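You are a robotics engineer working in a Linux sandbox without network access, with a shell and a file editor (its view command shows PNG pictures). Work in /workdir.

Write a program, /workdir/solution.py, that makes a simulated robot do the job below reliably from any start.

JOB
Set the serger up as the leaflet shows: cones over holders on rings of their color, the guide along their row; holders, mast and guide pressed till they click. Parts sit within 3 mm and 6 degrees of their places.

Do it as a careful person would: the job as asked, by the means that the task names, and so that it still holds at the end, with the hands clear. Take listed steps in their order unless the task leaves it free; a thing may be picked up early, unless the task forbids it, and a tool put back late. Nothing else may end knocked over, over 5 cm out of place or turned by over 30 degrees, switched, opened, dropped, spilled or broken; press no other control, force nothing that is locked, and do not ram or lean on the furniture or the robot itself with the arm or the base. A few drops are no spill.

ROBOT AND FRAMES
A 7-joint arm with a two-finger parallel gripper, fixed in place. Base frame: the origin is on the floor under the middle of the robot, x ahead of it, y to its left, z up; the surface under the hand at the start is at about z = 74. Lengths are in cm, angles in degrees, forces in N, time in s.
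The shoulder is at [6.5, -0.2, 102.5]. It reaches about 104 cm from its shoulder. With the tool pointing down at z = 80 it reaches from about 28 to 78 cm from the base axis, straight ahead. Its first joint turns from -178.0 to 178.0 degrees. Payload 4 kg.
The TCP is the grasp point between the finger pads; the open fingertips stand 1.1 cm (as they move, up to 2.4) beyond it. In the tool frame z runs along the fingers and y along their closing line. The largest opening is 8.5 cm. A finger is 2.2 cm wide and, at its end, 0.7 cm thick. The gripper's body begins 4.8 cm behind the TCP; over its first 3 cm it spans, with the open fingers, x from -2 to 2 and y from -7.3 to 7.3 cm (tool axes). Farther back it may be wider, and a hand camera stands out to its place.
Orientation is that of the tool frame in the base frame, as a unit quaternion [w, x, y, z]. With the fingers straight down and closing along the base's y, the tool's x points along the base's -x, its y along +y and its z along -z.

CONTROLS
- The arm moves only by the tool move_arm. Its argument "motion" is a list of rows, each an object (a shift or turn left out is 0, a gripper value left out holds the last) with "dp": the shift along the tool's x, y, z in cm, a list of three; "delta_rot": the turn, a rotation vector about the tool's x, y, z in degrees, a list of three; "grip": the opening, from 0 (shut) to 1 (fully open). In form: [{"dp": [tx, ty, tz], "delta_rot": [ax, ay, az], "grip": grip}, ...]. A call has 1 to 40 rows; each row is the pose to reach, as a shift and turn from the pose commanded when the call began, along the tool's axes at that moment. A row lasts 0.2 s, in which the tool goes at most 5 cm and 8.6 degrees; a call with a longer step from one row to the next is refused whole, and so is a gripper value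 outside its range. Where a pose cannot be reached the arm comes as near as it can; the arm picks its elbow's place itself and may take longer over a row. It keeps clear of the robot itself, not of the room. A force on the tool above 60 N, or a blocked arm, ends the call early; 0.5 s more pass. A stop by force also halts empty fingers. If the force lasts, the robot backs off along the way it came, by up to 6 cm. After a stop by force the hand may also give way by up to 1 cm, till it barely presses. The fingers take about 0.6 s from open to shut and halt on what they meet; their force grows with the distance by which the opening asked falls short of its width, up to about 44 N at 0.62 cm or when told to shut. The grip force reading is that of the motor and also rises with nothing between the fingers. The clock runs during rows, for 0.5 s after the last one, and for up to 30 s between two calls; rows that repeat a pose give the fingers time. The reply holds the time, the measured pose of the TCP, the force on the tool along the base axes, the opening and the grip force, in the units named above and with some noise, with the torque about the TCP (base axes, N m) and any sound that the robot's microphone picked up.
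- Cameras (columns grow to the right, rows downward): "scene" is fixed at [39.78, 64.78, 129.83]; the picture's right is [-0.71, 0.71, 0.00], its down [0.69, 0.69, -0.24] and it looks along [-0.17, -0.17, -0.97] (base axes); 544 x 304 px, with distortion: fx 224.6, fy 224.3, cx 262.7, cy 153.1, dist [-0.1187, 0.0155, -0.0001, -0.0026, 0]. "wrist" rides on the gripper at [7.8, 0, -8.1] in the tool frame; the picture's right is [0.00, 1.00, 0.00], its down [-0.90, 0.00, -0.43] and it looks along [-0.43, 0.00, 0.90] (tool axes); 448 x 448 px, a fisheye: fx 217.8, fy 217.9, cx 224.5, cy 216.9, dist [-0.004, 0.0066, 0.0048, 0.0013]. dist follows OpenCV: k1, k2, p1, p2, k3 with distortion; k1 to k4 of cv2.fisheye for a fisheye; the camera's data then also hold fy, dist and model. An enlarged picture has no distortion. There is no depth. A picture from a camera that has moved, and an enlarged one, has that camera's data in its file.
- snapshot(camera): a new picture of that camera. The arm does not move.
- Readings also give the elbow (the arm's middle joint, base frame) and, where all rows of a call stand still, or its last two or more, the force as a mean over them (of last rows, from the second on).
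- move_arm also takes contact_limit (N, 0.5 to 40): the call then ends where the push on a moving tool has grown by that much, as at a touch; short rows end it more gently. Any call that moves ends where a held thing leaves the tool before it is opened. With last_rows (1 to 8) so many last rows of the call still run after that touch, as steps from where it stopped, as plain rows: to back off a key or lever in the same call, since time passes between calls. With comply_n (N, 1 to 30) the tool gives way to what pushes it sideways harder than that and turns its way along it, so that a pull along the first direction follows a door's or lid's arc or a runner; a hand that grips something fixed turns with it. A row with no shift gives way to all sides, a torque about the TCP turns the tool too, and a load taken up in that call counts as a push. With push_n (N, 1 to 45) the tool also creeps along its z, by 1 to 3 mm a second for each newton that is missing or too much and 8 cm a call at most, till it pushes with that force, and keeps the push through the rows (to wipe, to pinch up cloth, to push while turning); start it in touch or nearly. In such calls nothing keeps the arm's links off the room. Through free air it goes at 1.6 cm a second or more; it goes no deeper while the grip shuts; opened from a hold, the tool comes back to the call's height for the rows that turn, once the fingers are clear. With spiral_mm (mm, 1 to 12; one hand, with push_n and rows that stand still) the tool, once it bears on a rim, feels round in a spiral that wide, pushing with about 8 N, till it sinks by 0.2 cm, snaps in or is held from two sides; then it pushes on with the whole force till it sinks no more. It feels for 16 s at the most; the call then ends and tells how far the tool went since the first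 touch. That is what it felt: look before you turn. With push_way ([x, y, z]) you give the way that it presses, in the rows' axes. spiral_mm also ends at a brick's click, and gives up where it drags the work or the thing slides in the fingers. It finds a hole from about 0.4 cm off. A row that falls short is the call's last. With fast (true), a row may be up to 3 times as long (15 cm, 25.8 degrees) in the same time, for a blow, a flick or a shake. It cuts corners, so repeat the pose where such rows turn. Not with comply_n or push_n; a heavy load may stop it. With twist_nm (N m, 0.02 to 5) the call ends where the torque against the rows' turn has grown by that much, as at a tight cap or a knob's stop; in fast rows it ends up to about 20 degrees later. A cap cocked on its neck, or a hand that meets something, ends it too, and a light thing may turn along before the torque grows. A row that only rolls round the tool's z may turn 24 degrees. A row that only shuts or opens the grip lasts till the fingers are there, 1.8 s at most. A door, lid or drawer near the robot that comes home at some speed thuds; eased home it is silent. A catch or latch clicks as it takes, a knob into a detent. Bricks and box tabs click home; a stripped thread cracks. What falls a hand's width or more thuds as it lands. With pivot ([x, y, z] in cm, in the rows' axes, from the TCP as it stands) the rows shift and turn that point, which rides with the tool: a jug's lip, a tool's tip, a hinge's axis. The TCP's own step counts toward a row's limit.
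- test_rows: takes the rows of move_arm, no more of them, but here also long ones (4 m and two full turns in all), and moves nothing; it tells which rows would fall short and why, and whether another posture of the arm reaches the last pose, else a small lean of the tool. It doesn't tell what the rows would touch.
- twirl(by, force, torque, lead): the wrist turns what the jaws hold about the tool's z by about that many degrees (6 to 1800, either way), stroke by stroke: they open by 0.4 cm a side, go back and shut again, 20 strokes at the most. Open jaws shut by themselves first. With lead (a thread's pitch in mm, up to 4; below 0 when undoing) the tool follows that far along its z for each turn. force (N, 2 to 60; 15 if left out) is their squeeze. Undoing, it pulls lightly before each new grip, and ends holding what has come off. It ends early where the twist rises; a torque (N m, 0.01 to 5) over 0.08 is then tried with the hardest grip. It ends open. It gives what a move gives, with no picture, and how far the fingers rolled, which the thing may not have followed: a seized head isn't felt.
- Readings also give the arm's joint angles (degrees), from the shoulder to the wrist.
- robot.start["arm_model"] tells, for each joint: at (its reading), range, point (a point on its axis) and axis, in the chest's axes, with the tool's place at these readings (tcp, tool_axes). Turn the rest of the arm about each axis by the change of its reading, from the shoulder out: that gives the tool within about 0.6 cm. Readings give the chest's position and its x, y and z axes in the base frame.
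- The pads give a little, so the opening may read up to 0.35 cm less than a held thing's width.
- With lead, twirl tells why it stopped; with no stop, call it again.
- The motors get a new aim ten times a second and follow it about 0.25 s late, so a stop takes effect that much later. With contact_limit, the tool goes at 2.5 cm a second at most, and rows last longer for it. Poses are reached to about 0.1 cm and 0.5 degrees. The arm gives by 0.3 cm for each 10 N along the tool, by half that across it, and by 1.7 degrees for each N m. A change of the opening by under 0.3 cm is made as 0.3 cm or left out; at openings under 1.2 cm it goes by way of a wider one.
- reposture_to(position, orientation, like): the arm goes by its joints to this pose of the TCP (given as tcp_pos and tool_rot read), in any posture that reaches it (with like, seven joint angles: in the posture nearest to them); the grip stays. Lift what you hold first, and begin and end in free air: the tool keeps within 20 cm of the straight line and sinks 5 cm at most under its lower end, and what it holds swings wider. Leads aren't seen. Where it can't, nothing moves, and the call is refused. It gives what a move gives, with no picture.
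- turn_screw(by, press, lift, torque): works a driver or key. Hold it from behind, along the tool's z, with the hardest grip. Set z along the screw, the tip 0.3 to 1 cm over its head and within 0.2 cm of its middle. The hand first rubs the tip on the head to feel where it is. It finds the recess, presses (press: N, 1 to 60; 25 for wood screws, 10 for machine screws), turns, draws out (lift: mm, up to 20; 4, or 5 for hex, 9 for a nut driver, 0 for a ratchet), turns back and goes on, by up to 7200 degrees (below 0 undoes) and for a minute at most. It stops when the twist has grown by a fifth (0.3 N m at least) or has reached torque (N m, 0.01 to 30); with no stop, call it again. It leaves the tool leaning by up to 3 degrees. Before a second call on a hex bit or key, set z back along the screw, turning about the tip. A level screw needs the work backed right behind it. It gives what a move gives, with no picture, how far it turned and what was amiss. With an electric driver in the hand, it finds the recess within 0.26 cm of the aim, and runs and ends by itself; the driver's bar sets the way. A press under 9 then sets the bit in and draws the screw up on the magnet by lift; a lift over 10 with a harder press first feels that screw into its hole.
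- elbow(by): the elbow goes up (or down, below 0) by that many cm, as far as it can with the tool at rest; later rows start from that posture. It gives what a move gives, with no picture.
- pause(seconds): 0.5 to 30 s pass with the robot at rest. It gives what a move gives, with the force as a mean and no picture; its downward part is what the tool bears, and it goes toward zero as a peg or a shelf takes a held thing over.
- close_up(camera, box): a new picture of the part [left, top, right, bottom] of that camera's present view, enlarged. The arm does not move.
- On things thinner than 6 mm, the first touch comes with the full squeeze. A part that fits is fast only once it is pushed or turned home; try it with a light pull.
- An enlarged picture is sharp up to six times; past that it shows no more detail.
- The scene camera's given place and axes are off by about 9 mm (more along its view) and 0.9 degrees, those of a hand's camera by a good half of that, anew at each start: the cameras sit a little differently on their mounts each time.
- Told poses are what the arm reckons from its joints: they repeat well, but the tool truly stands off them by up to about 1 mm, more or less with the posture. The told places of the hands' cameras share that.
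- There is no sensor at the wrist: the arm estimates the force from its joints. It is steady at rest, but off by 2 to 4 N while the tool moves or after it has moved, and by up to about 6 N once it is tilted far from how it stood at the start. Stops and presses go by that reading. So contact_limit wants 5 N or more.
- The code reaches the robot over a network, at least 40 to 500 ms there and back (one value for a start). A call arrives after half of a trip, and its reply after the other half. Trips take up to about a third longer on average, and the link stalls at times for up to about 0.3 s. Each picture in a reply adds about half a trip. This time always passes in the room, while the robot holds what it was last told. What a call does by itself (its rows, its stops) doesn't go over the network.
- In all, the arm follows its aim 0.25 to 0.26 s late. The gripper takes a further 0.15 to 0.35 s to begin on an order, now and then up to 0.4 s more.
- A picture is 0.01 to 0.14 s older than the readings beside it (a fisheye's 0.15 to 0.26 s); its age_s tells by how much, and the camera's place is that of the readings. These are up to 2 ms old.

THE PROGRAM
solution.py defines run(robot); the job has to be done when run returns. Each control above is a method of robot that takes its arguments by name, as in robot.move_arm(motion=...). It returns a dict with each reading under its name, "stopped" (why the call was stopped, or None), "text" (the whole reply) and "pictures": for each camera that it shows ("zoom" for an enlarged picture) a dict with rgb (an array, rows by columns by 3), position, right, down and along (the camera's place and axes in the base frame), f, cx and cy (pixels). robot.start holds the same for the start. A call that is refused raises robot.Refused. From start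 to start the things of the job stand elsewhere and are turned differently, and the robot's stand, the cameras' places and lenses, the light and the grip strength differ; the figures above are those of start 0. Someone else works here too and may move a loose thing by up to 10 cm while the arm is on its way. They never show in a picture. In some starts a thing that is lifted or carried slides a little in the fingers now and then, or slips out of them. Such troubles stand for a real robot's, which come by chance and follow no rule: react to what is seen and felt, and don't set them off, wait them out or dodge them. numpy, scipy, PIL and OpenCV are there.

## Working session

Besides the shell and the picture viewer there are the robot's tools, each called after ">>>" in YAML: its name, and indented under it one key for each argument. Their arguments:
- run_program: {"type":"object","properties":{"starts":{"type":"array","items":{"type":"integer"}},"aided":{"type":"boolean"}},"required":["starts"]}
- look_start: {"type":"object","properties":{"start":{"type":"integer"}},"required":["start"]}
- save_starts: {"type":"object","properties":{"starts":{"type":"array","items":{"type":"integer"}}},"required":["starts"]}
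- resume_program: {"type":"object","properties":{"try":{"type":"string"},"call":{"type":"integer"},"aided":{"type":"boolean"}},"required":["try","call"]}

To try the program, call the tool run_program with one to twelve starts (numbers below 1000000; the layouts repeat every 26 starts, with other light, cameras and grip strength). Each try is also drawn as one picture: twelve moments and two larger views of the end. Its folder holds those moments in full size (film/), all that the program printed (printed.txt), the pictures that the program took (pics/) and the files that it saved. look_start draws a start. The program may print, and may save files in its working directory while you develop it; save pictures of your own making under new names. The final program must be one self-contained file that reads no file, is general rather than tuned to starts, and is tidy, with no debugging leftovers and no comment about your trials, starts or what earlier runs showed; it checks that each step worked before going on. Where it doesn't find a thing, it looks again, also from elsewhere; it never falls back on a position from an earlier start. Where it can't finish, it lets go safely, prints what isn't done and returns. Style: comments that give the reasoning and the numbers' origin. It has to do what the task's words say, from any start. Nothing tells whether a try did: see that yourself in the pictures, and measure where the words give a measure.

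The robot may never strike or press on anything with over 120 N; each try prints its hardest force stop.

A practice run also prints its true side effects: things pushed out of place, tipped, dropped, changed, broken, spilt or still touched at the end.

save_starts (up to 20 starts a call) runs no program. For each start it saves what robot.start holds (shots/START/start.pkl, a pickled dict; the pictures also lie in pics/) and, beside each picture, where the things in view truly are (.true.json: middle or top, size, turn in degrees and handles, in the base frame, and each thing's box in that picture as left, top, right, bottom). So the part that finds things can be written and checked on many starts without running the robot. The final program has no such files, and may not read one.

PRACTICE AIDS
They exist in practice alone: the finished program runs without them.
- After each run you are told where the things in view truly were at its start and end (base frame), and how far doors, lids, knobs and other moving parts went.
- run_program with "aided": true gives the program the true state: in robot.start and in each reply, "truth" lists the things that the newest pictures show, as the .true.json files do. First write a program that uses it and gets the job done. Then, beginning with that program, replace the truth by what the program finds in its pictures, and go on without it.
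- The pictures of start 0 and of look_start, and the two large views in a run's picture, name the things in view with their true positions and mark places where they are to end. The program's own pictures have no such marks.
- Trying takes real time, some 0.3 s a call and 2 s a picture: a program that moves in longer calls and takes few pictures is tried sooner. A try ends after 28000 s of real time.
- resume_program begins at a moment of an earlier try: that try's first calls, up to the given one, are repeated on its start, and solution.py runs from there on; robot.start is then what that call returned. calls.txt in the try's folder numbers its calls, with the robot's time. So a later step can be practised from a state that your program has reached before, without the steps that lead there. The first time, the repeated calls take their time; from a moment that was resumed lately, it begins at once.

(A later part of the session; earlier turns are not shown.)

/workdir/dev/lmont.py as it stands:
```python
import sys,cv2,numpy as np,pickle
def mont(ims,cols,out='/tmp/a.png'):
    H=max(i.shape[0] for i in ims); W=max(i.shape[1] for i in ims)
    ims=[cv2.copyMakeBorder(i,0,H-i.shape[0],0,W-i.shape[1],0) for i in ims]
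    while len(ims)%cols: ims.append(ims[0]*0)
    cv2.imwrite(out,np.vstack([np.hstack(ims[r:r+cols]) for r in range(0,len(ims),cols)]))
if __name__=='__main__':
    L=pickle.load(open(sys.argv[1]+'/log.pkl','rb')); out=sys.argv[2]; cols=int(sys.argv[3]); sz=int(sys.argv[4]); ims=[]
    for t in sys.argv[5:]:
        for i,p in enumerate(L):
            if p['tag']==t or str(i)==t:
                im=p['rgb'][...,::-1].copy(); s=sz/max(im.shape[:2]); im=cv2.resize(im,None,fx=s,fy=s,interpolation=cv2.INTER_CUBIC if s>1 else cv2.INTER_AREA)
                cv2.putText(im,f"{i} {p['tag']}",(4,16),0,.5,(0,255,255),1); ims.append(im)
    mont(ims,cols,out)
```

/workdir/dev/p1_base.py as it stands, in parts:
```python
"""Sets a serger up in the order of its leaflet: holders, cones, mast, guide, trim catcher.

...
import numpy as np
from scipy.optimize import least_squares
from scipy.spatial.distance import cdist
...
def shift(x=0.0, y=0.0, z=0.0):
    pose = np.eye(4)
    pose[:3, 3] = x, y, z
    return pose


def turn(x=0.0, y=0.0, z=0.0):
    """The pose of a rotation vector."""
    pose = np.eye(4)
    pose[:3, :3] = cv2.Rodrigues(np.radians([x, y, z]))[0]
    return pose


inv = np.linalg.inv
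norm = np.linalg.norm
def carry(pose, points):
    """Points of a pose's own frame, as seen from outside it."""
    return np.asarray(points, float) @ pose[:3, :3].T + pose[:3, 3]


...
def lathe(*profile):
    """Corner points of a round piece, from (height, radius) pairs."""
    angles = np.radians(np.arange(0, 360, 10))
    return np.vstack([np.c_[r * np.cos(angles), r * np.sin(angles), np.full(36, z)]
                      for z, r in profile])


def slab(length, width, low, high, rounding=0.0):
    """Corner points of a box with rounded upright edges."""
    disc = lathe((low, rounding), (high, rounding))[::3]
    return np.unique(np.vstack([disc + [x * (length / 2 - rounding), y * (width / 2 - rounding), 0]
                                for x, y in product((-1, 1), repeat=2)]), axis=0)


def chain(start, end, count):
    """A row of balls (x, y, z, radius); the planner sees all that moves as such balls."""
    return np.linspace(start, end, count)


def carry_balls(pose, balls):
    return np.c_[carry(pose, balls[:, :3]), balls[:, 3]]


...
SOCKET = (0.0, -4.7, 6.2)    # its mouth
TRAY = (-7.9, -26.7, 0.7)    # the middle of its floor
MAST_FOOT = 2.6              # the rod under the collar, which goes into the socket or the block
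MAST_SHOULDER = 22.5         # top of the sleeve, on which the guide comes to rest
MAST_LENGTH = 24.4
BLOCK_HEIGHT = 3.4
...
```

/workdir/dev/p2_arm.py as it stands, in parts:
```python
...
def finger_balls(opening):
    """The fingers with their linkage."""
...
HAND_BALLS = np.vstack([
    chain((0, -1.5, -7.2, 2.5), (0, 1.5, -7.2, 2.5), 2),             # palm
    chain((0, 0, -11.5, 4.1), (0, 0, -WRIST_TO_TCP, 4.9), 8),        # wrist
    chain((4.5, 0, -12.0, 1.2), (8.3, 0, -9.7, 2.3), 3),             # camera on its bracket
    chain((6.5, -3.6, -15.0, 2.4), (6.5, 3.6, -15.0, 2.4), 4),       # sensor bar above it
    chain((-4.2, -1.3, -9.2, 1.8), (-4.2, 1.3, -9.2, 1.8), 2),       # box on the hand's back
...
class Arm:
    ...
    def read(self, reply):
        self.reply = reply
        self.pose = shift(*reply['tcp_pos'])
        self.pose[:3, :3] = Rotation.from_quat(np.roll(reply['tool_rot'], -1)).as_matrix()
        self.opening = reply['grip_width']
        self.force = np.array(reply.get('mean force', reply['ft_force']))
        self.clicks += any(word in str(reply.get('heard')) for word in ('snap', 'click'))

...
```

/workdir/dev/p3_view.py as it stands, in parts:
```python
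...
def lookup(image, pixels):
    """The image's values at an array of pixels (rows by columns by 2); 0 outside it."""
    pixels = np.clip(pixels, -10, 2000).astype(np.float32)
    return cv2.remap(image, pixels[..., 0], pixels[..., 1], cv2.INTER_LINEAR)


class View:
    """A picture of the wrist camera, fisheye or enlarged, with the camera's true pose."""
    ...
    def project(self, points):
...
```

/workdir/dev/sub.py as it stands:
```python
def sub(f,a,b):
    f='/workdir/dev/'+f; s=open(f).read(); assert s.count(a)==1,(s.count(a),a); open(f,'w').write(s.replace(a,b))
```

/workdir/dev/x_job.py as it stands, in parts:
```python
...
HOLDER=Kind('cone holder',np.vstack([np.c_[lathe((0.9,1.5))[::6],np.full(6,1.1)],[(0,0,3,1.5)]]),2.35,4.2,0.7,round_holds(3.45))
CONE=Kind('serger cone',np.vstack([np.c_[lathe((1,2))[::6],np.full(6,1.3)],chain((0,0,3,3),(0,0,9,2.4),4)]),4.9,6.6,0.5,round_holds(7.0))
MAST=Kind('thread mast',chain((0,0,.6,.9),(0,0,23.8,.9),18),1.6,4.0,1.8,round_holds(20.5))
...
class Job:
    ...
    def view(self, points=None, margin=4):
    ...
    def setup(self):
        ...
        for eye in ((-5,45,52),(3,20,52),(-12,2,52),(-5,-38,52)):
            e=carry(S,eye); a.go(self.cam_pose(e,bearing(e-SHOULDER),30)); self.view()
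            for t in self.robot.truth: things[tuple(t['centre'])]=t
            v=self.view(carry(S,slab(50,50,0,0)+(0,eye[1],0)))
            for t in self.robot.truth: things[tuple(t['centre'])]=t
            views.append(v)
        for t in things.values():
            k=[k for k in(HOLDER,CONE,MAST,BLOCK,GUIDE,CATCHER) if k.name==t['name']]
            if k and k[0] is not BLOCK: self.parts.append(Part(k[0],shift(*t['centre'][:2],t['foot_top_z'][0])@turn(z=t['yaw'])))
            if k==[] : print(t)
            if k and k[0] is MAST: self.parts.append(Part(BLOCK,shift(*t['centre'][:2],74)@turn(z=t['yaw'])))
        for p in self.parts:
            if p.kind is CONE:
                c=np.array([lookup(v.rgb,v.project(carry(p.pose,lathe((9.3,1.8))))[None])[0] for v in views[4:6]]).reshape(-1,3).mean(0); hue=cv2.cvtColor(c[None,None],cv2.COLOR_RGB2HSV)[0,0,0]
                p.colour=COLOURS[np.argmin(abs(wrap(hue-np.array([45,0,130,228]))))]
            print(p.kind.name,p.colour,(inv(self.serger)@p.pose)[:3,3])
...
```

View /tmp/a.png

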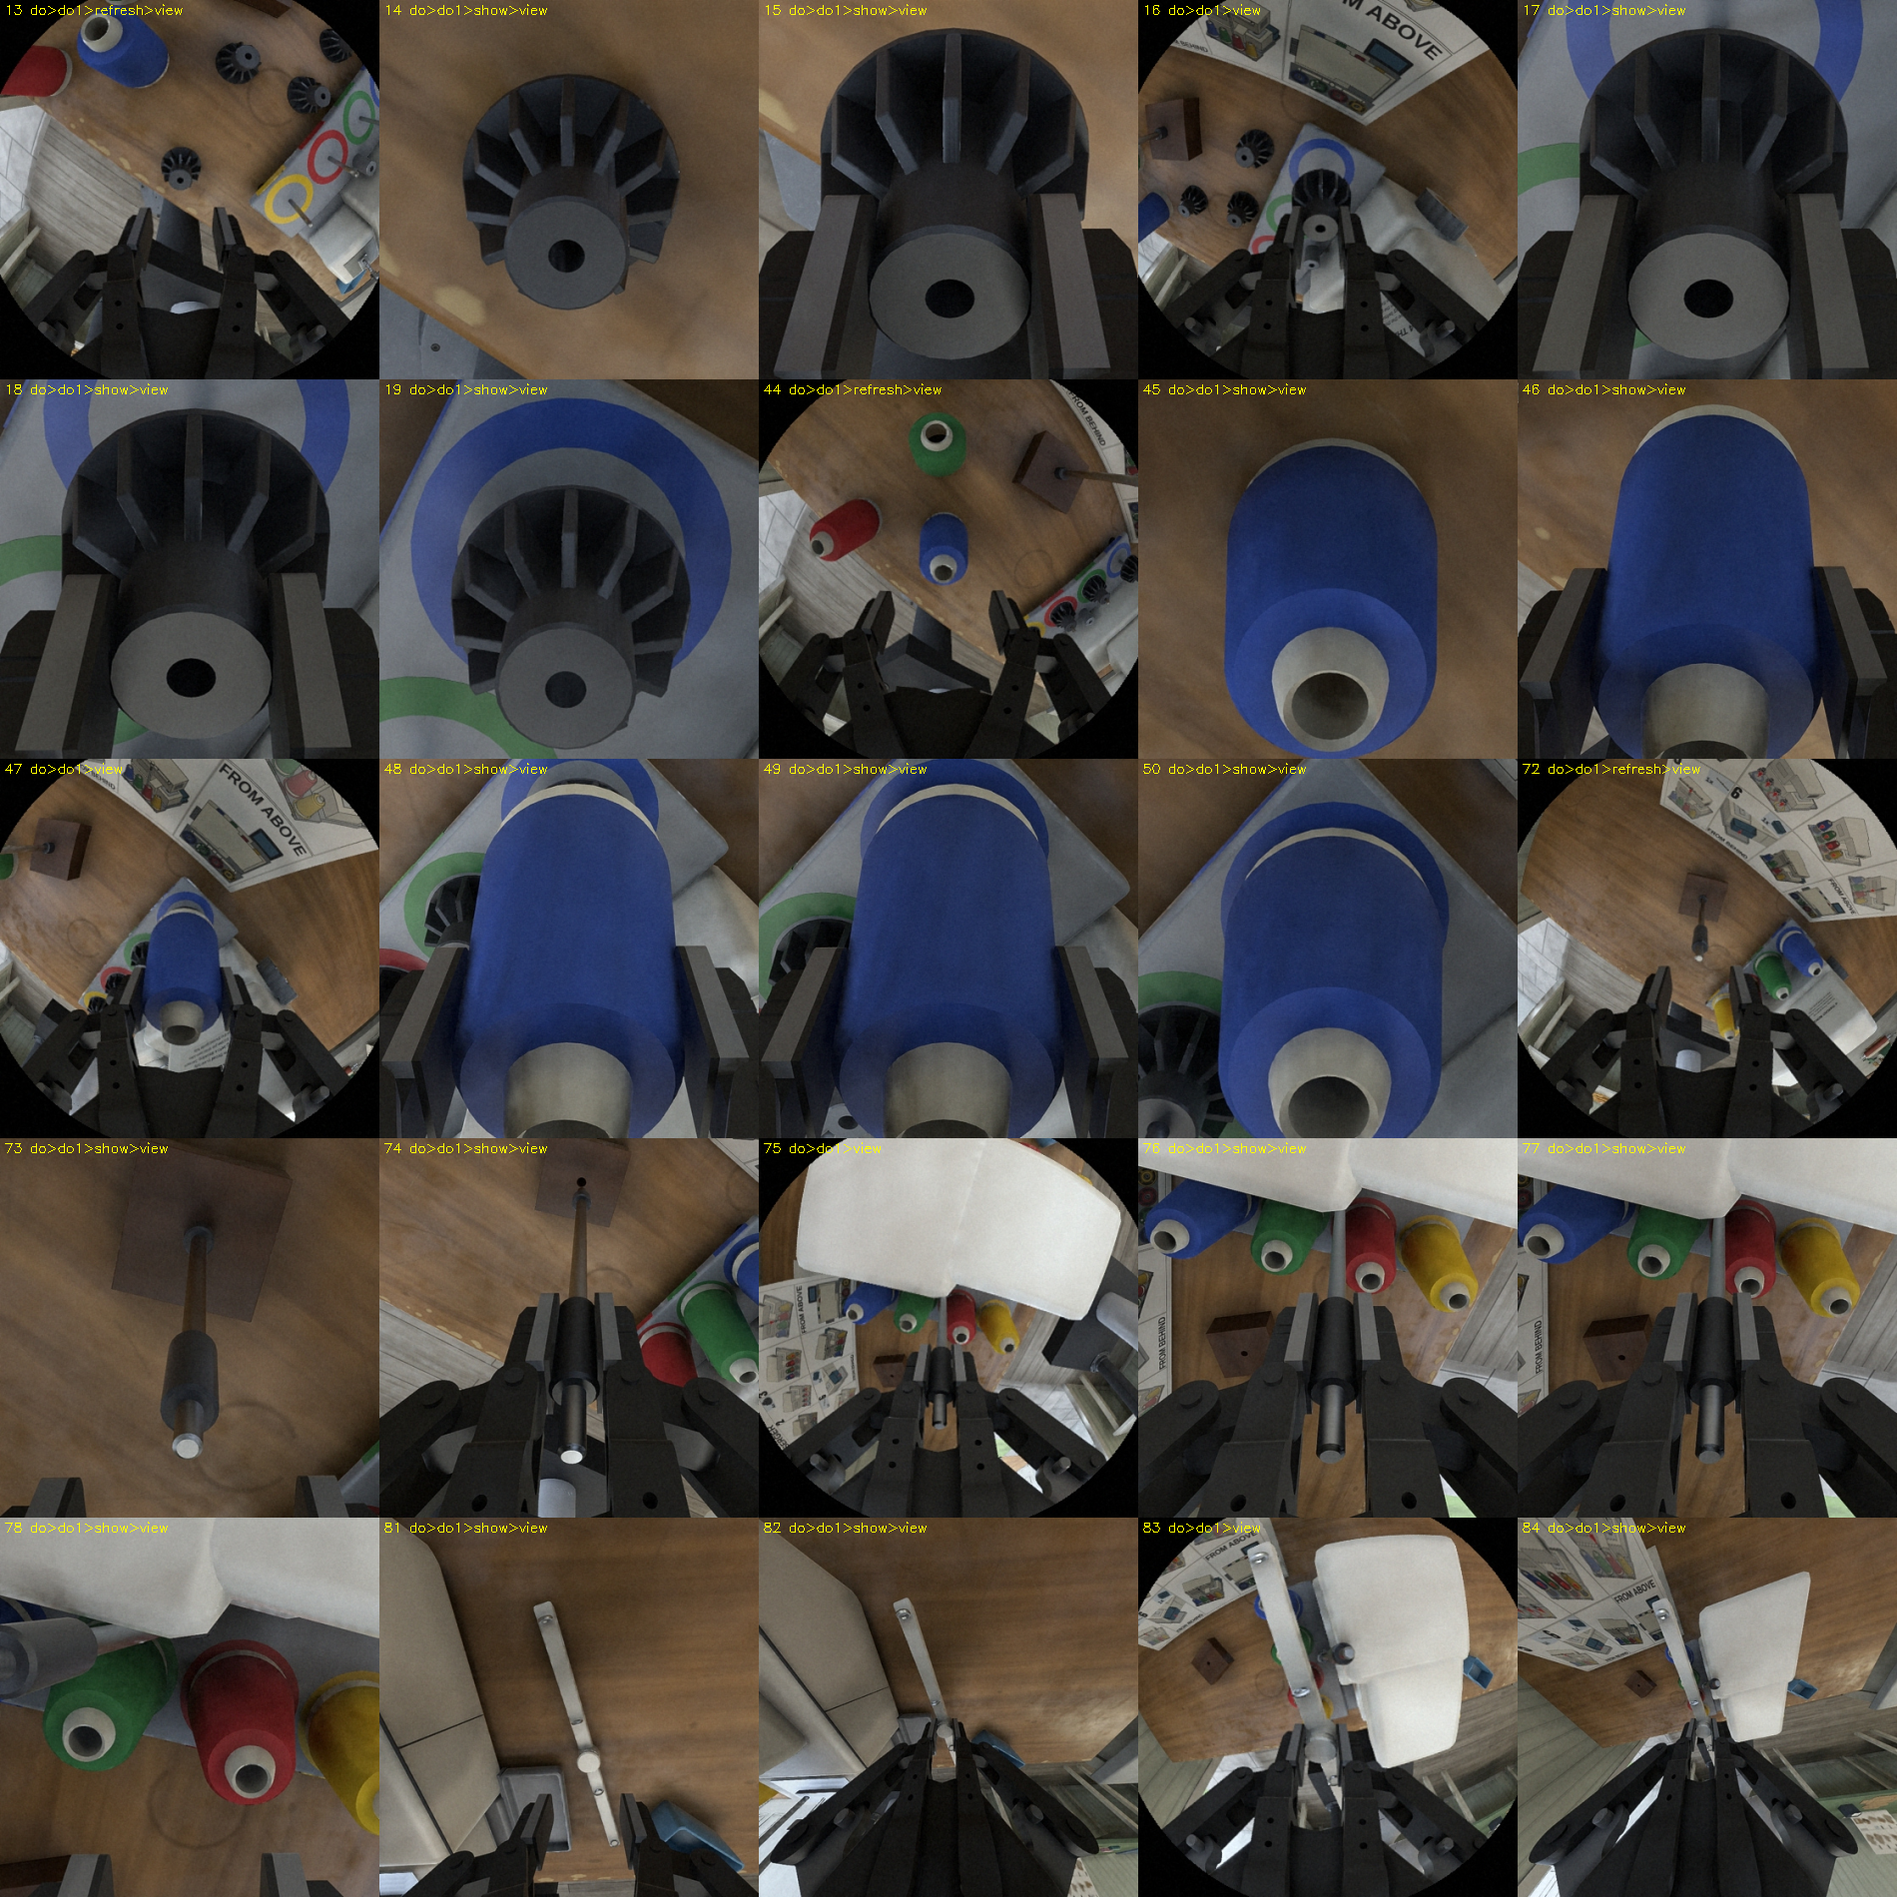

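```bash
cd /workdir; grep -v " pic " runs/011_start7/printed.txt | sed -n 20,110p | cut -c1-230
```

```text
cone holder  [-3.91 15.61  0.  ]
cone holder  [-0.31  7.12  0.  ]
cone holder  [8.99 8.42 0.  ]
thread mast  [ 6.58 21.22  0.8 ]
mast block  [ 6.58 21.22  0.  ]
thread guide  [ -1.7  -32.49   0.  ]
  #25 46s do>do1>grip p[44.29, -24.4, 115.15] a[-32.5, 29.9, 0.3] F[-0.5, 0.1, 0.4] w4.16 f0 j3=66  
plan cone holder 47.337273010675965 [39. -0. -0.] [30. -0. -0.] 3.7554531588356665 1.2528919237650689
travel z (np.float64(95.15379943247909), np.float64(3.15535943400719)) 0
  #26 51s do>do1>travel p[34.27, 23.65, 86.93] a[38.9, -0.0, -0.4] F[0.4, 0.0, 0.1] w4.16 f0 j3=39  
hover expected [33.9 23.7 74. ] true [33.9, 23.7, 76.0] [74.0, 78.0] 0 129.0
  #29 56s do>do1>feel p[33.86, 23.68, 79.16] a[38.8, 0.2, -0.1] F[-1.2, 0.9, 0.3] w4.16 f0 j3=29 {'contact_limit': 7.0} 
  #30 58s do>do1>settle>go p[33.91, 23.73, 79.08] a[39.3, -0.1, 0.3] F[-2.1, -0.9, -0.2] w4.16 f0 j3=28  
  #31 59s do>do1>settle>go p[33.88, 23.74, 79.22] a[38.8, 0.2, -0.1] F[-0.7, 0.1, -1.0] w4.16 f0 j3=29  
  #32 60s do>do1>settle>go p[33.95, 23.69, 79.13] a[39.3, -0.3, -0.0] F[-2.5, 0.6, -0.5] w4.16 f0 j3=29  
  #33 62s do>do1>grip p[33.93, 23.66, 79.11] a[39.3, -0.3, -0.0] F[-2.2, 0.4, -0.4] w2.4 f44 j3=29  
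  #34 64s do>do1>go p[33.9, 23.68, 84.2] a[38.6, -0.3, -0.0] F[-2.3, 2.1, 0.7] w2.4 f44 j3=36  
lifted expected [33.88 23.66 79.05] true [33.9, 23.7, 81.1] [79.1, 83.1] 0 128.0
travel z (np.float64(84.2), np.float64(1.7624520563355888)) 0
  #36 68s do>do1>travel p[62.72, 11.03, 90.42] a[30.1, 0.1, 0.1] F[-1.1, 1.1, 0.0] w2.4 f44 j3=37  
  #37 70s do>do1>settle>go p[62.63, 10.96, 88.02] a[30.1, 0.1, 0.1] F[-0.9, 0.9, 0.7] w2.4 f44 j3=36  
  #38 71s do>do1>settle>go p[62.76, 10.97, 88.06] a[30.1, 0.1, 0.1] F[-1.5, 0.8, 1.7] w2.4 f44 j3=36  
  #39 72s do>do1>settle>go p[62.75, 11.04, 88.08] a[29.5, -0.2, -0.3] F[-0.7, 0.8, 0.7] w2.4 f44 j3=37  
over expected [62.75 11.01 82.93] true [62.8, 11.0, 85.0] [83.0, 87.0] 0 119.0
  #42 75s do>do1>feel p[62.73, 11.01, 87.41] a[29.5, -0.1, -0.3] F[-1.9, -0.8, 2.2] w2.4 f44 j3=36 {'contact_limit': 7.0} {'stopped': 'stopped in row 3: TOUCH'}
left 5.056321239350786
touch expected [62.74 10.98 82.26] true [62.8, 11.0, 84.3] [82.3, 86.3] 0 119.0
  #44 77s do>do1>grip p[62.72, 11.02, 87.39] a[29.5, -0.2, -0.3] F[-1.7, -0.8, 1.8] w3.56 f0 j3=36  
  #45 78s do>do1>go p[62.73, 10.98, 90.4] a[30.1, 0.1, 0.1] F[-0.3, -0.9, -0.9] w3.56 f0 j3=36  
done expected [62.71 10.98 77.2 ] true [62.7, 11.0, 81.8] [79.7, 83.8] 1 119.0
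  #47 81s do>do1>grip p[62.72, 10.98, 90.39] a[30.1, 0.1, 0.1] F[-0.1, -1.0, -0.9] w4.16 f0 j3=36  
plan cone holder 48.94673451450515 [84. -0. -0.] [30. -0. -0.] 2.969239627988903 1.2528919237650689
travel z (np.float64(95.15379943247909), np.float64(1.9628433424491718)) 0
  #48 84s do>do1>travel p[47.33, 26.57, 87.12] a[84.0, 0.1, 0.1] F[-0.4, 1.5, 0.2] w4.16 f0 j3=23  
hover expected [47.4 26.6 74. ] true [47.4, 26.6, 76.0] [74.0, 78.0] 0 9.0
  #51 90s do>do1>feel p[47.39, 26.59, 79.17] a[84.0, 0.1, 0.1] F[-2.1, 1.3, 0.8] w4.16 f0 j3=20 {'contact_limit': 7.0} 
  #52 92s do>do1>grip p[47.4, 26.62, 79.2] a[84.0, 0.2, 0.0] F[-2.0, 1.2, 0.9] w2.32 f44 j3=20  
  #53 94s do>do1>go p[47.45, 26.57, 84.16] a[84.0, -0.2, -0.1] F[0.7, 0.5, 0.5] w2.32 f44 j3=22  
lifted expected [47.46 26.55 79.01] true [47.4, 26.6, 80.9] [78.9, 83.0] 0 9.0
travel z (np.float64(84.16), np.float64(1.5185804426689993)) 0
  #55 98s do>do1>travel p[55.05, 10.99, 90.32] a[30.3, -0.1, -0.1] F[-1.1, -0.5, -0.7] w2.32 f44 j3=39  
  #56 99s do>do1>settle>go p[55.17, 10.97, 88.08] a[29.8, -0.0, -0.0] F[-1.4, -0.7, 0.6] w2.32 f44 j3=38  
  #57 100s do>do1>settle>go p[55.11, 11.08, 88.06] a[29.8, -0.1, -0.1] F[-0.8, -0.5, -0.2] w2.32 f44 j3=38  
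  #58 102s do>do1>settle>go p[55.13, 10.94, 88.06] a[29.8, 0.2, 0.4] F[-1.4, 0.0, 0.0] w2.32 f44 j3=38  
over expected [55.13 10.98 82.91] true [55.1, 11.0, 84.8] [82.8, 86.9] 0 -45.0
  #61 105s do>do1>feel p[55.12, 11.04, 84.56] a[30.3, -0.1, 0.0] F[-0.3, -0.4, -5.9] w2.32 f44 j3=36 {'contact_limit': 7.0} {'stopped': 'stopped in row 9: TOUCH'}
left 2.206819836187943
touch expected [55.11 11.04 79.41] true [55.1, 11.0, 81.4] [79.4, 83.5] 0 -44.0
  #63 108s do>do1 p[55.16, 11.03, 84.06] a[30.3, 0.3, 0.5] F[-4.1, -1.4, 19.1] w2.28 f44 j3=35 {'push_n': 20, 'comply_n': 3} 
height 1.7062005675209093
  #64 111s do>do1 p[55.11, 11.08, 82.34] a[30.3, 0.5, -0.7] F[-1.5, 3.5, 21.5] w2.24 f44 j3=34 {'push_n': 32, 'comply_n': 3} {'heard': 'snap'}
height -0.013799432479089546
pressed expected [55.18 11.05 77.19] true [55.1, 11.0, 79.2] [77.2, 81.3] 1 -39.0
  #66 114s do>do1 p[55.12, 11.08, 82.34] a[30.2, 0.3, -0.8] F[2.9, 2.7, 2.3] w2.24 f44 j3=34 {'push_n': 2, 'comply_n': 3} 
  #67 115s do>do1>grip p[54.71, 10.98, 81.98] a[30.6, -0.5, -0.7] F[-0.7, 0.6, -0.2] w3.52 f0 j3=34  
  #68 118s do>do1>go p[55.16, 11.0, 90.33] a[29.8, -0.1, -0.1] F[0.7, -0.7, 0.1] w3.52 f0 j3=37  
done expected [55.11 10.98 77.2 ] true [55.1, 11.0, 79.2] [77.2, 81.2] 1 -39.0
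  #70 120s do>do1>grip p[55.15, 11.01, 90.32] a[29.8, -0.1, -0.1] F[0.7, -0.7, 0.1] w4.24 f0 j3=37  
plan cone holder 68.63487294855263 [93. -0. -0.] [15. -0. -0.] 1.691674165094493 1.252891923765072
travel z (np.float64(87.15379943247909), np.float64(1.4026940122834097)) 0
  #71 123s do>do1>travel p[51.0, 18.08, 87.22] a[93.2, -0.2, 0.0] F[-1.4, -0.4, -0.6] w4.24 f0 j3=20  
hover expected [51.  18.1 74. ] true [51.0, 18.1, 76.0] [74.0, 78.0] 0 3.0
  #74 129s do>do1>feel p[50.94, 18.16, 79.07] a[92.9, 0.2, 0.2] F[-1.5, -1.4, 0.3] w4.24 f0 j3=17 {'contact_limit': 7.0} 
  #75 130s do>do1>settle>go p[51.07, 18.03, 79.2] a[92.9, 0.2, -0.0] F[-1.1, -1.4, -0.1] w4.24 f0 j3=17  
  #76 131s do>do1>settle>go p[50.94, 18.17, 79.08] a[92.9, 0.2, -0.0] F[-2.0, -0.3, 1.0] w4.24 f0 j3=17  
  #77 133s do>do1>settle>go p[50.97, 18.05, 79.2] a[92.9, -0.2, 0.1] F[-1.6, -0.5, 0.0] w4.24 f0 j3=18  
  #78 134s do>do1>grip p[50.99, 18.04, 79.21] a[92.9, -0.2, 0.1] F[-1.6, -0.5, -0.1] w2.4 f44 j3=18  
  #79 136s do>do1>go p[50.96, 18.13, 84.16] a[92.9, -0.2, 0.1] F[-0.7, 0.0, 0.9] w2.4 f44 j3=19  
lifted expected [50.95 18.11 79.01] true [51.0, 18.2, 80.9] [78.9, 82.9] 0 3.0
travel z (np.float64(88.16), np.float64(1.9749089314390171)) 0
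  #81 141s do>do1>travel p[47.59, 10.91, 90.27] a[15.4, 0.3, 0.2] F[-0.5, 1.2, -0.7] w2.4 f44 j3=43  
  #82 142s do>do1>settle>go p[47.47, 10.96, 88.04] a[14.9, 0.4, 0.2] F[-2.2, -0.8, 2.5] w2.4 f44 j3=41  
  #83 144s do>do1>settle>go p[47.5, 10.99, 88.06] a[15.1, -0.3, -0.2] F[-2.3, -0.2, 2.2] w2.4 f44 j3=41  
  #84 145s do>do1>settle>go p[47.49, 10.98, 88.07] a[15.1, -0.3, -0.2] F[-2.3, -0.2, 2.2] w2.4 f44 j3=41  
over expected [47.47 10.96 82.92] true [47.6, 11.0, 84.9] [82.9, 86.9] 0 -75.0
  #87 149s do>do1>feel p[47.44, 11.02, 84.66] a[14.5, 0.2, 0.1] F[-1.0, 0.7, -3.3] w2.4 f44 j3=38 {'contact_limit': 7.0} {'stopped': 'stopped in row 9: TOUCH'}
left 2.307232834366267
touch expected [47.46 11.03 79.51] true [47.5, 11.0, 81.5] [79.4, 83.5] 1 -75.0
  #89 152s do>do1 p[47.36, 11.03, 83.97] a[14.4, 1.1, -0.5] F[-3.9, -0.7, 19.1] w2.4 f44 j3=38 {'push_n': 20, 'comply_n': 3} 
height 1.616200567520906
  #90 154s do>do1 p[47.35, 10.99, 82.37] a[14.4, 1.2, -0.3] F[-6.0, 0.0, 32.8] w2.4 f44 j3=36 {'push_n': 32, 'comply_n': 3} {'heard': 'snap'}
height 0.01620056752091159
pressed expected [47.46 10.99 77.22] true [47.5, 11.0, 79.2] [77.2, 81.2] 0 -75.0
  #92 157s do>do1 p[47.36, 10.99, 82.37] a[14.8, 1.1, -0.3] F[1.3, 0.7, 3.0] w2.4 f44 j3=36 {'push_n': 2, 'comply_n': 3} 
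  #93 158s do>do1>grip p[47.08, 11.0, 82.19] a[14.7, 0.7, -0.2] F[-1.3, -0.1, 1.1] w3.56 f0 j3=36  
  #94 160s do>do1>go p[47.41, 11.01, 90.34] a[15.2, -0.2, -0.3] F[-1.0, -0.2, -1.3] w3.56 f0 j3=40  
done expected [47.51 10.99 77.2 ] true [47.5, 11.0, 79.2] [77.2, 81.2] 0 -75.0
  #96 162s do>do1>grip p[47.41, 10.99, 90.31] a[15.2, -0.2, -0.3] F[-1.0, -0.1, -1.4] w4.16 f0 j3=40  
plan cone holder 48.83555638890822 [82. -0. -0.] [15. -0. -0.] 2.5785654101918376 1.2528919237650702
travel z (np.float64(87.15379943247909), np.float64(1.8835278501489556)) 0
  #97 166s do>do1>travel p[60.39, 19.3, 87.16] a[81.7, 0.1, -0.2] F[-1.3, 1.1, -0.1] w4.16 f0 j3=20  
```

```bash
cd /workdir; cat > dev/p4_parts.py <<'EOF'


# ---------------------------------------------------------------- the parts

@dataclass(eq=False)
class Kind:
    """A sort of part. Its frame has the origin in the middle of its foot, and z up."""
    name: str
    pieces: list                 # convex pieces; a flat one stands for a rim or a hole
    balls: np.ndarray            # its bulk, for the planner
    period: int = 0              # the turn after which it looks the same; 0 if it is round
    width: float = 0.0           # between the fingers
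    holds: list = field(default_factory=list)        # (point between the pads, heading)
    depth: float = 0.0           # how far the fingertips reach past that point


def all_round(z):
    return [((0, 0, z), heading) for heading in range(0, 360, 15)]


HOLDER = Kind(
    'holder',
    [lathe((0, 2.45), (0.2, 2.45), (2.3, 1.8)), lathe((2.6, 1.2), (3.9, 1.2)),
     lathe((4, 1.16)), lathe((4.01, 0.35))],
    np.vstack([np.c_[lathe((0.9, 1.5))[::6], np.full(6, 1.1)], [(0, 0, 3, 1.5)]]),
    width=2.35, holds=all_round(3.45), depth=0.7)
CONE = Kind(
    'cone',
    [lathe((0, 3.1), (0.9, 3.0)), lathe((0.9, 3.05), (9.4, 2.2), (10, 1.7)),
     lathe((10, 1.25), (11.2, 1.0)), lathe((11.2, 0.75))],
    np.vstack([np.c_[lathe((1, 2))[::6], np.full(6, 1.3)], chain((0, 0, 3, 3), (0, 0, 9, 2.4), 4)]),
    width=4.9, holds=all_round(7.0), depth=0.5)
MAST = Kind(
    'mast',
    [lathe((0, 0.4), (MAST_FOOT, 0.4)), lathe((MAST_FOOT, 0.7), (3.8, 0.7)),
     lathe((3.8, 0.4), (18.4, 0.4)), lathe((18.4, 0.8), (MAST_SHOULDER, 0.8)),
     lathe((MAST_SHOULDER, 0.4), (24.3, 0.4)), lathe((MAST_LENGTH, 0.3))],
    chain((0, 0, 0.6, 0.9), (0, 0, 23.8, 0.9), 18),
    width=1.55, holds=all_round(20.5), depth=1.8)
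BLOCK = Kind(
    'block', [slab(8, 8, 0, BLOCK_HEIGHT), slab(8, 8, BLOCK_HEIGHT, BLOCK_HEIGHT)],
    np.array([(x, y, 1.7, 2.2) for x, y in product((-2.6, 0, 2.6), repeat=2)]), period=90)
GUIDE = Kind(
    'guide', [slab(25, 1.4, 0, 1.05), lathe((0, 1.1), (2.5, 1.1)), lathe((2.5, 1.05))],
    np.vstack([chain((-12, 0, 0.6, 1.0), (12, 0, 0.6, 1.0), 17), [(0, 0, 1.3, 1.5)]]),
    period=180, width=2.2, depth=1.0,
    holds=[((0, 0, 1.6), end + off) for end in (0, 180) for off in (0, -15, 15)])
CATCHER = Kind(
    'trim catcher', [slab(10, 5.2, 0, 5, 0.5), slab(10, 5.2, 5, 5, 0.5), slab(9.5, 4.7, 5.01, 5.01, 0.3)],
    np.array([(x, y, z, 1.5) for x, y, z in product((-3.9, -1.3, 1.3, 3.9), (-1.5, 1.5), (1.2, 3.8))]),
    period=180, width=0.25, depth=1.3,
    holds=[((0, y, 3.7), heading) for y in (-2.48, 2.48) for heading in (0, 180)])
EOF
cat > dev/p5_fit.py <<'EOF'


# ---------------------------------------------------------------- finding parts in pictures

def hulls(view, kind, pose):
    """The corners of each piece's outline in the part's frame, the farthest piece first."""
    eye = carry(inv(pose), view.eye)
    pieces = sorted(kind.pieces, key=lambda piece: -abs(piece[:, 2].mean() - eye[2]))
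    return [piece[cv2.convexHull(np.float32(view.project(carry(pose, piece))), returnPoints=False)[:, 0]]
            for piece in pieces]


def paint(image, pixels, value):
    corners = cv2.convexHull(np.int32(np.clip(pixels, -4000, 4000) * 4))
    cv2.fillConvexPoly(image, corners, value, shift=2)


def outline(view, kind, pose):
    """Points on the part's visible edges, in its frame, and the edges' normals in the picture."""
    free = view.clear.copy()
    points, normals = [], []
    for corners in hulls(view, kind, pose)[::-1]:
        corners = np.vstack([corners, corners[:1]])
        pixels = view.project(carry(pose, corners))
        sides = np.diff(pixels, axis=0)
        lengths = norm(sides, axis=1) + 1e-9
        run = np.r_[0, np.cumsum(lengths)]
        stops = np.linspace(0, run[-1], int(np.clip(run[-1] / 8, 24, 120)), endpoint=False)
        side = np.searchsorted(run, stops, side='right') - 1
        along = np.transpose([np.interp(stops, run, column) for column in corners.T])
        seen = lookup(free, view.project(carry(pose, along))[None])[0] > 0.5
        points.append(along[seen])
        normals.append((sides[:, ::-1] * (1, -1) / lengths[:, None])[side][seen])
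        paint(free, pixels, 0)
    return np.vstack(points), np.vstack(normals)


def edge_profiles(view, pixels, normals, reach):
    """For each pixel, where edges cross its normal within `reach` pixels: 0 (none) to 1 (clear)."""
    lines = pixels[:, None] + np.arange(-reach, reach + 1)[:, None] * normals[:, None]
    sideways = (normals[:, ::-1] * (1, -1))[:, None]
    colour = np.mean([lookup(view.rgb, lines + k * sideways) for k in (-3, -1.5, 0, 1.5, 3)], axis=0)
    slope = norm(np.gradient(np.log(colour + 20), axis=1), axis=2)
    crest = slope >= maximum_filter1d(slope, 5, axis=1)
    crest &= minimum_filter1d(lookup(view.clear, lines), 5, axis=1) > 0.99
    return np.float32(crest * slope ** 2 / (slope ** 2 + 0.04 ** 2))     # grain gives about 0.015


def fit_outline(view, kind, pose, play, frame=None):
    """Moves a part until its edges lie on the picture's. `play` is how far it may be off along
    and about the axes of `frame`. Returns its pose and the share of its edges that were found.

    Thousands of small moves vote on the edge profiles, in ever narrower rounds; unlike a
    descent, this is not caught by shadows, ribs or wood grain next to the true edge."""
    frame = shift(*pose[:3, 3]) if frame is None else frame
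    inner = inv(frame) @ pose

    def posed(x):
        return frame @ shift(*x[:3]) @ turn(*x[3:]) @ inner

    random = np.random.default_rng(0)
    best, play, share = np.zeros(6), np.array(play, float), 0.0
    for scale in (1, 0.6, 0.35, 0.2, 0.1, 0.05):
        points, normals = outline(view, kind, posed(best))
        if len(points) < 20:
            return pose, 0.0
        pixels = view.project(carry(posed(best), points))
        effect = np.array([np.sum((view.project(carry(posed(best + 0.01 * step), points)) - pixels)
                                  * normals, axis=1) / 0.01 for step in np.diag(play * scale)])
        moves = random.uniform(-1, 1, (3000, 6))
        moves[0] = 0
        offsets = moves @ effect
        blur = max(1.5, 0.15 * offsets.std())
        reach = int(min(abs(offsets).max() + 3 * blur, 150))
        profiles = edge_profiles(view, pixels, normals, reach)
        near = np.max([np.roll(profiles, k, axis=1) * np.float32(np.exp(-0.5 * (k / blur) ** 2))
                       for k in range(-int(2.5 * blur), int(2.5 * blur) + 1)], axis=0)
        rows = np.broadcast_to(np.arange(len(points)), offsets.shape)
        votes = lookup(near, np.dstack([offsets + reach, rows])).mean(axis=1)
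        best = best + moves[votes.argmax()] * play * scale
        share = votes.max()
    return posed(best), share
EOF
python - <<'EOF'
import sys; sys.path.insert(0,'/workdir/dev')
from sub import sub
sub('p1_base.py',"from scipy.optimize","from scipy.ndimage import maximum_filter1d, minimum_filter1d\nfrom scipy.optimize")
sub('p1_base.py',"TRAY = (-7.9, -26.7, 0.7)","TRAY = (-7.9, -26.7, 1.0)")
EOF
cat > dev/off.py <<'EOF'
import sys,pickle,time
sys.path.insert(0,'/workdir/dev')
for f in ('p1_base','p2_arm','p3_view','p4_parts','p5_fit'): exec(open(f'/workdir/dev/{f}.py').read())
from lmont import mont
np.set_printoptions(precision=2,suppress=True,linewidth=200)
NAMES={'cone holder':HOLDER,'serger cone':CONE,'thread mast':MAST,'mast block':BLOCK,'thread guide':GUIDE,'trim catcher':CATCHER}
def load(r): return pickle.load(open(f'/workdir/runs/{r}/log.pkl','rb'))
def tool(p):
    T=shift(*p['tcp']); T[:3,:3]=Rotation.from_quat(np.roll(p['rot'],-1)).as_matrix(); return T
def mk(p,mount=None):
    q=dict(p); q['rgb']=cv2.imdecode(p['rgb'],1)[...,::-1]
    v=View(q,p['mount'] if mount is None else mount); v.clear=np.ones(v.rgb.shape[:2],np.float32)
    if hasattr(v,'hide_hand'): v.hide_hand(tool(p),p['w'])
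    else:
      for b in carry_balls(tool(p),np.vstack([finger_balls(p['w']),HAND_BALLS[:2]])):
        paint(v.clear,v.project(b[:3]+b[3]*lathe((-.7,.7),(0,1),(.7,.7))[::4]),0)
    return v
def tpose(t): return shift(*t['centre'][:2],t['foot_top_z'][0])@turn(z=t['yaw'])
def draw(v,items,txt='',size=448,gain=1.3):
    im=np.clip(v.rgb[...,::-1]*gain*(0.6+0.4*v.clear[...,None])+(1-v.clear[...,None])*(0,0,40),0,255).astype(np.uint8); s=size/max(im.shape[:2]); im=cv2.resize(im,None,fx=s,fy=s)
    for k,T,c in items:
        P,_=outline(v,k,T)
        for u in v.project(carry(T,P)): cv2.circle(im,tuple(np.round((u+.5)*s-.5).astype(int)),1,c,-1)
    cv2.putText(im,txt,(3,13),0,.45,(0,255,255),1); return im
def rv(T): return Rotation.from_matrix(T[:3,:3]).as_rotvec(degrees=True)
EOF
cat > /tmp/t1.py <<'EOF'
exec(open('/workdir/dev/off.py').read())
L=load('011_start7'); ims=[]
for i,n in ((14,'cone holder'),(15,'cone holder'),(26,'cone holder'),(45,'serger cone'),(46,'serger cone'),(50,'serger cone'),(73,'thread mast'),(74,'thread mast'),(81,'thread guide'),(82,'thread guide'),(90,'trim catcher'),(91,'trim catcher')):
    p=L[i]; v=mk(p); k=NAMES[n]
    t=min([t for t in p['truth'] if t['name']==n],key=lambda t:norm(np.array(t['centre'][:2])-p['tcp'][:2])); T=tpose(t)
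    t0=time.time(); F,s=fit_outline(v,k,shift(.5,-.4)@T,(1,1,0,0,0,6*bool(k.period)))
    print(i,n,(F-T)[:3,3],rv(inv(T)@F),round(s,2),round(time.time()-t0,2))
    ims.append(draw(v,[(k,F,(0,255,0))],f'{i}'))
mont(ims,4)
EOF
python /tmp/t1.py
```

```text
14 cone holder [-0.03 -0.01  0.  ] [ 0.  0. -0.] 0.59 0.1
15 cone holder [-0.   -0.06  0.  ] [ 0.  0. -0.] 0.51 0.07
26 cone holder [-0.01 -0.03  0.  ] [0. 0. 0.] 0.52 0.06
45 serger cone [ 0.1 -0.1  0. ] [0. 0. 0.] 0.43 0.09
46 serger cone [ 0.01 -0.03  0.  ] [0. 0. 0.] 0.44 0.05
50 serger cone [-0.01 -0.03  0.  ] [0. 0. 0.] 0.46 0.07
73 thread mast [-0.4  -0.31  0.  ] [0. 0. 0.] 0.45 0.04
74 thread mast [0.07 0.03 0.  ] [0. 0. 0.] 0.59 0.03
81 thread guide [0.   0.01 0.  ] [0.   0.   0.03] 0.85 0.03
82 thread guide [ 0.25 -0.02  0.  ] [0.   0.   0.17] 0.73 0.02
90 trim catcher [-0.01  0.05  0.  ] [0.  0.  0.6] 0.56 0.09
91 trim catcher [0.11 0.05 0.  ] [ 0.    0.   -0.88] 0.61 0.05
```

View /tmp/a.png

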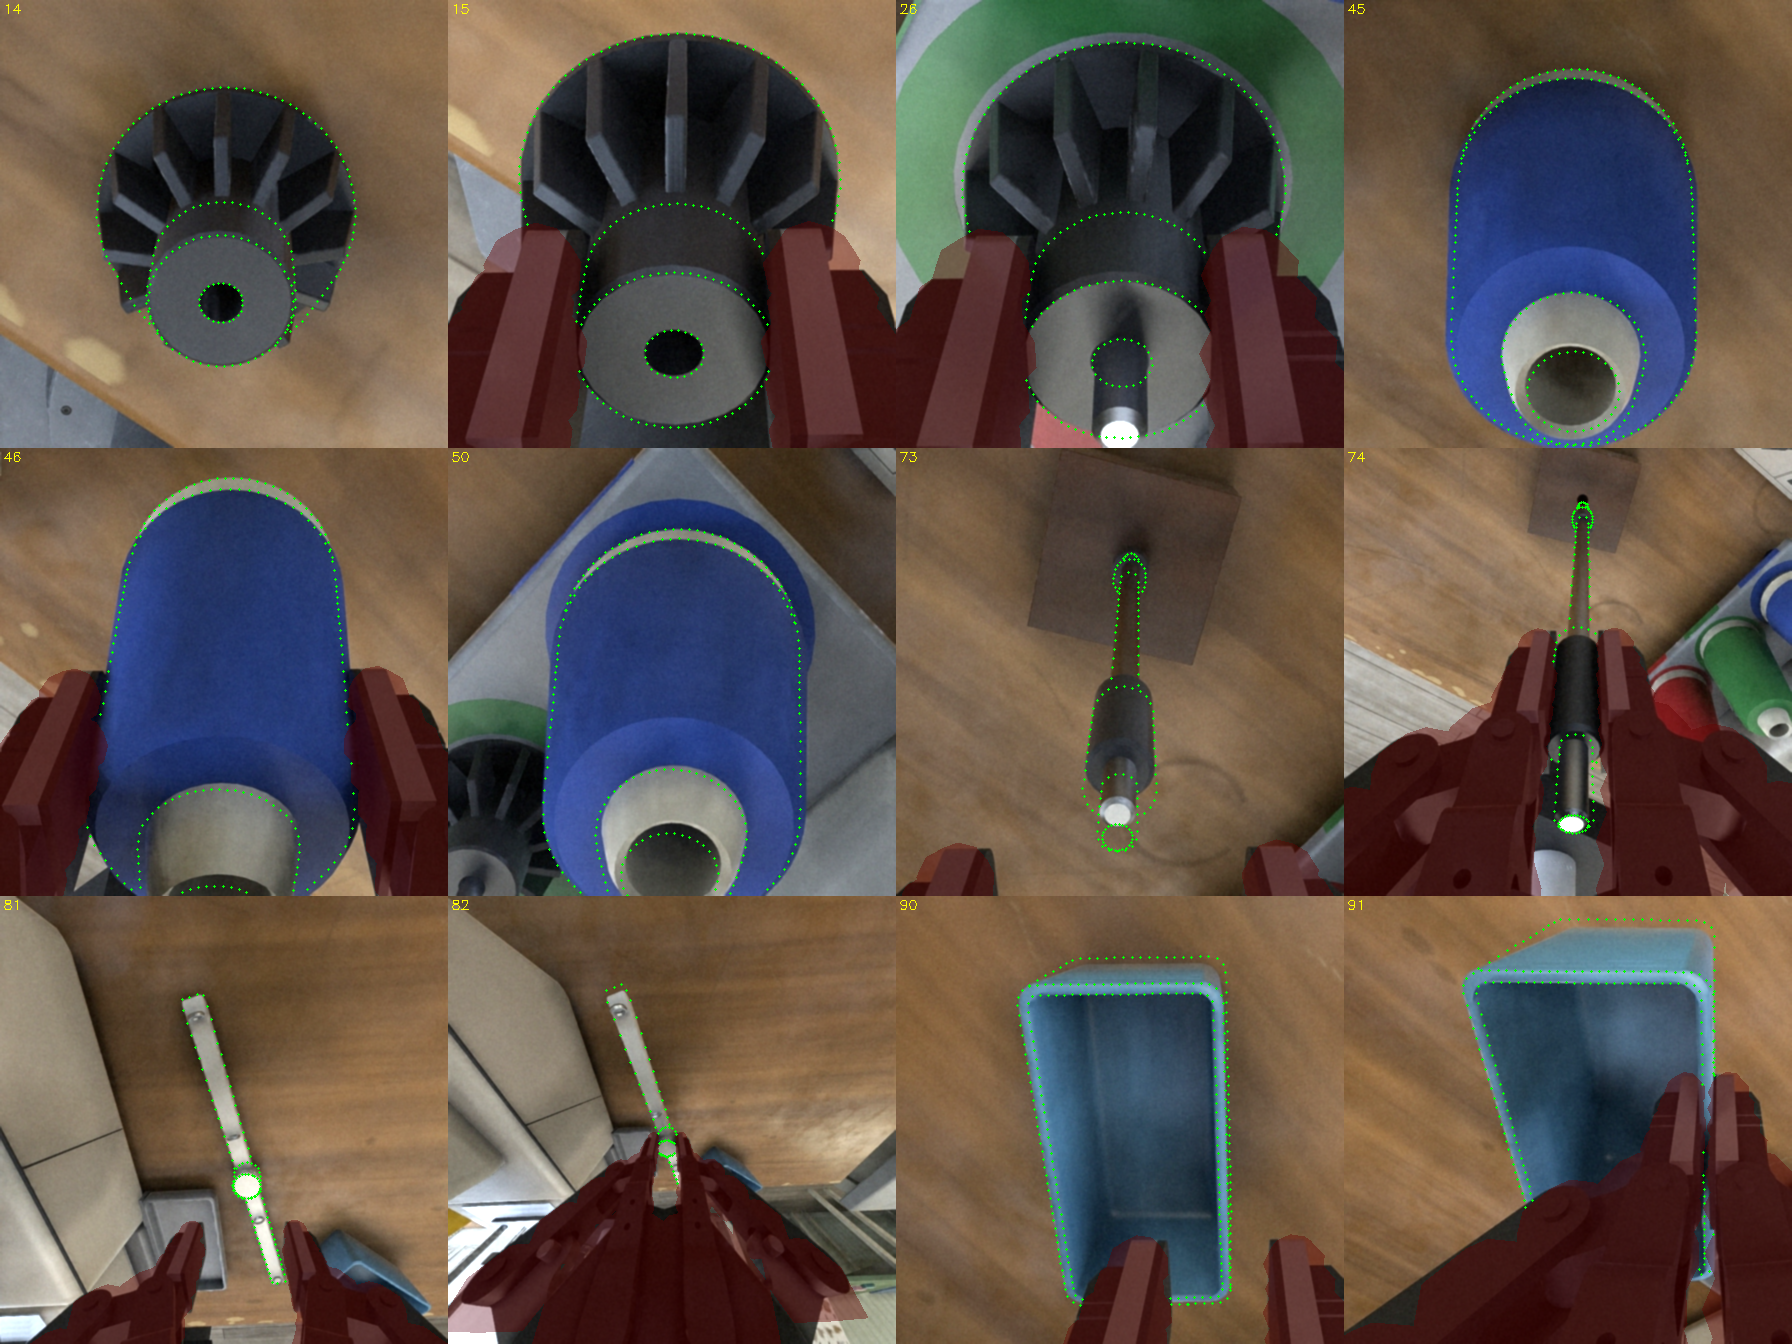

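```bash
cd /workdir; python - <<'EOF'
import json,collections
c=collections.Counter()
for s in range(26):
    seen={}
    for cam in('scene','wrist'):
        d=json.load(open(f'shots/{s}/pics/000_{cam}.true.json'))
        d=d if isinstance(d,list) else d.get('things',d)
        for t in d: seen[(t['name'],tuple(t['centre']))]=t
    for (n,_),t in seen.items():
        c[n]+=1
        if n not in('cone holder','serger cone','thread mast','mast block','thread guide','trim catcher'): print(s,{k:v for k,v in t.items() if k!='box'})
print(c)
EOF
grep -h "name" runs/011_start*/printed.txt | cut -c1-300
```

```text
Counter({'serger cone': 104, 'cone holder': 104, 'thread mast': 26, 'trim catcher': 25, 'thread guide': 24, 'mast block': 9})
MOVED [52.9 34.1 74. ] {'name': 'serger cone', 'centre': [65.1, 31.6, 79.6], 'size': [6.4, 6.1, 11.2], 'yaw': 63.0, 'tilt': 0, 'foot_top_z': [74.0, 85.2]}
MOVED [65.1 31.6 74. ] {'name': 'serger cone', 'centre': [52.9, 34.1, 79.6], 'size': [6.4, 6.1, 11.2], 'yaw': -110.0, 'tilt': 0, 'foot_top_z': [74.0, 85.2]}
MOVED [52.9 34.1 74. ] {'name': 'serger cone', 'centre': [65.1, 31.6, 79.6], 'size': [6.4, 6.1, 11.2], 'yaw': 63.0, 'tilt': 0, 'foot_top_z': [74.0, 85.2]}
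MOVED [65.1 31.6 74. ] {'name': 'serger cone', 'centre': [52.9, 34.1, 79.6], 'size': [6.4, 6.1, 11.2], 'yaw': -110.0, 'tilt': 0, 'foot_top_z': [74.0, 85.2]}
MOVED [52.9 34.1 74. ] {'name': 'serger cone', 'centre': [65.1, 31.6, 79.6], 'size': [6.4, 6.1, 11.2], 'yaw': 63.0, 'tilt': 0, 'foot_top_z': [74.0, 85.2]}
MOVED [65.1 31.6 74. ] {'name': 'serger cone', 'centre': [52.9, 34.1, 79.6], 'size': [6.4, 6.1, 11.2], 'yaw': -110.0, 'tilt': 0, 'foot_top_z': [74.0, 85.2]}
MOVED [52.9 34.1 74. ] {'name': 'serger cone', 'centre': [65.1, 31.6, 79.6], 'size': [6.4, 6.1, 11.2], 'yaw': 63.0, 'tilt': 0, 'foot_top_z': [74.0, 85.2]}
MOVED [65.1 31.6 74. ] {'name': 'serger cone', 'centre': [52.9, 34.1, 79.6], 'size': [6.4, 6.1, 11.2], 'yaw': -110.0, 'tilt': 0, 'foot_top_z': [74.0, 85.2]}
MOVED [62.59 21.06 77.2 ] {'name': 'serger cone', 'centre': [65.1, 31.6, 79.6], 'size': [6.4, 6.1, 11.2], 'yaw': 63.0, 'tilt': 0, 'foot_top_z': [74.0, 85.2]}
{'name': 'leaflet', 'centre': [78.4, 30.1, 87.3], 'size': [42.0, 19.3, 26.5], 'yaw': -88.0, 'tilt': 0, 'foot_top_z': [74.0, 100.5]}
MOVED [51.31  6.28 77.6 ] {'name': 'thread mast', 'centre': [53.8, 4.8, 92.0], 'size': [1.6, 1.6, 24.4], 'yaw': 179.0, 'tilt': 14, 'foot_top_z': [79.9, 104.1]}
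MOVED [ 51.31   6.28 100.1 ] {'name': 'thread guide', 'centre': [50.3, 7.6, 81.3], 'size': [25.0, 2.2, 2.5], 'yaw': 1.0, 'tilt': 166, 'foot_top_z': [77.3, 85.3]}
```

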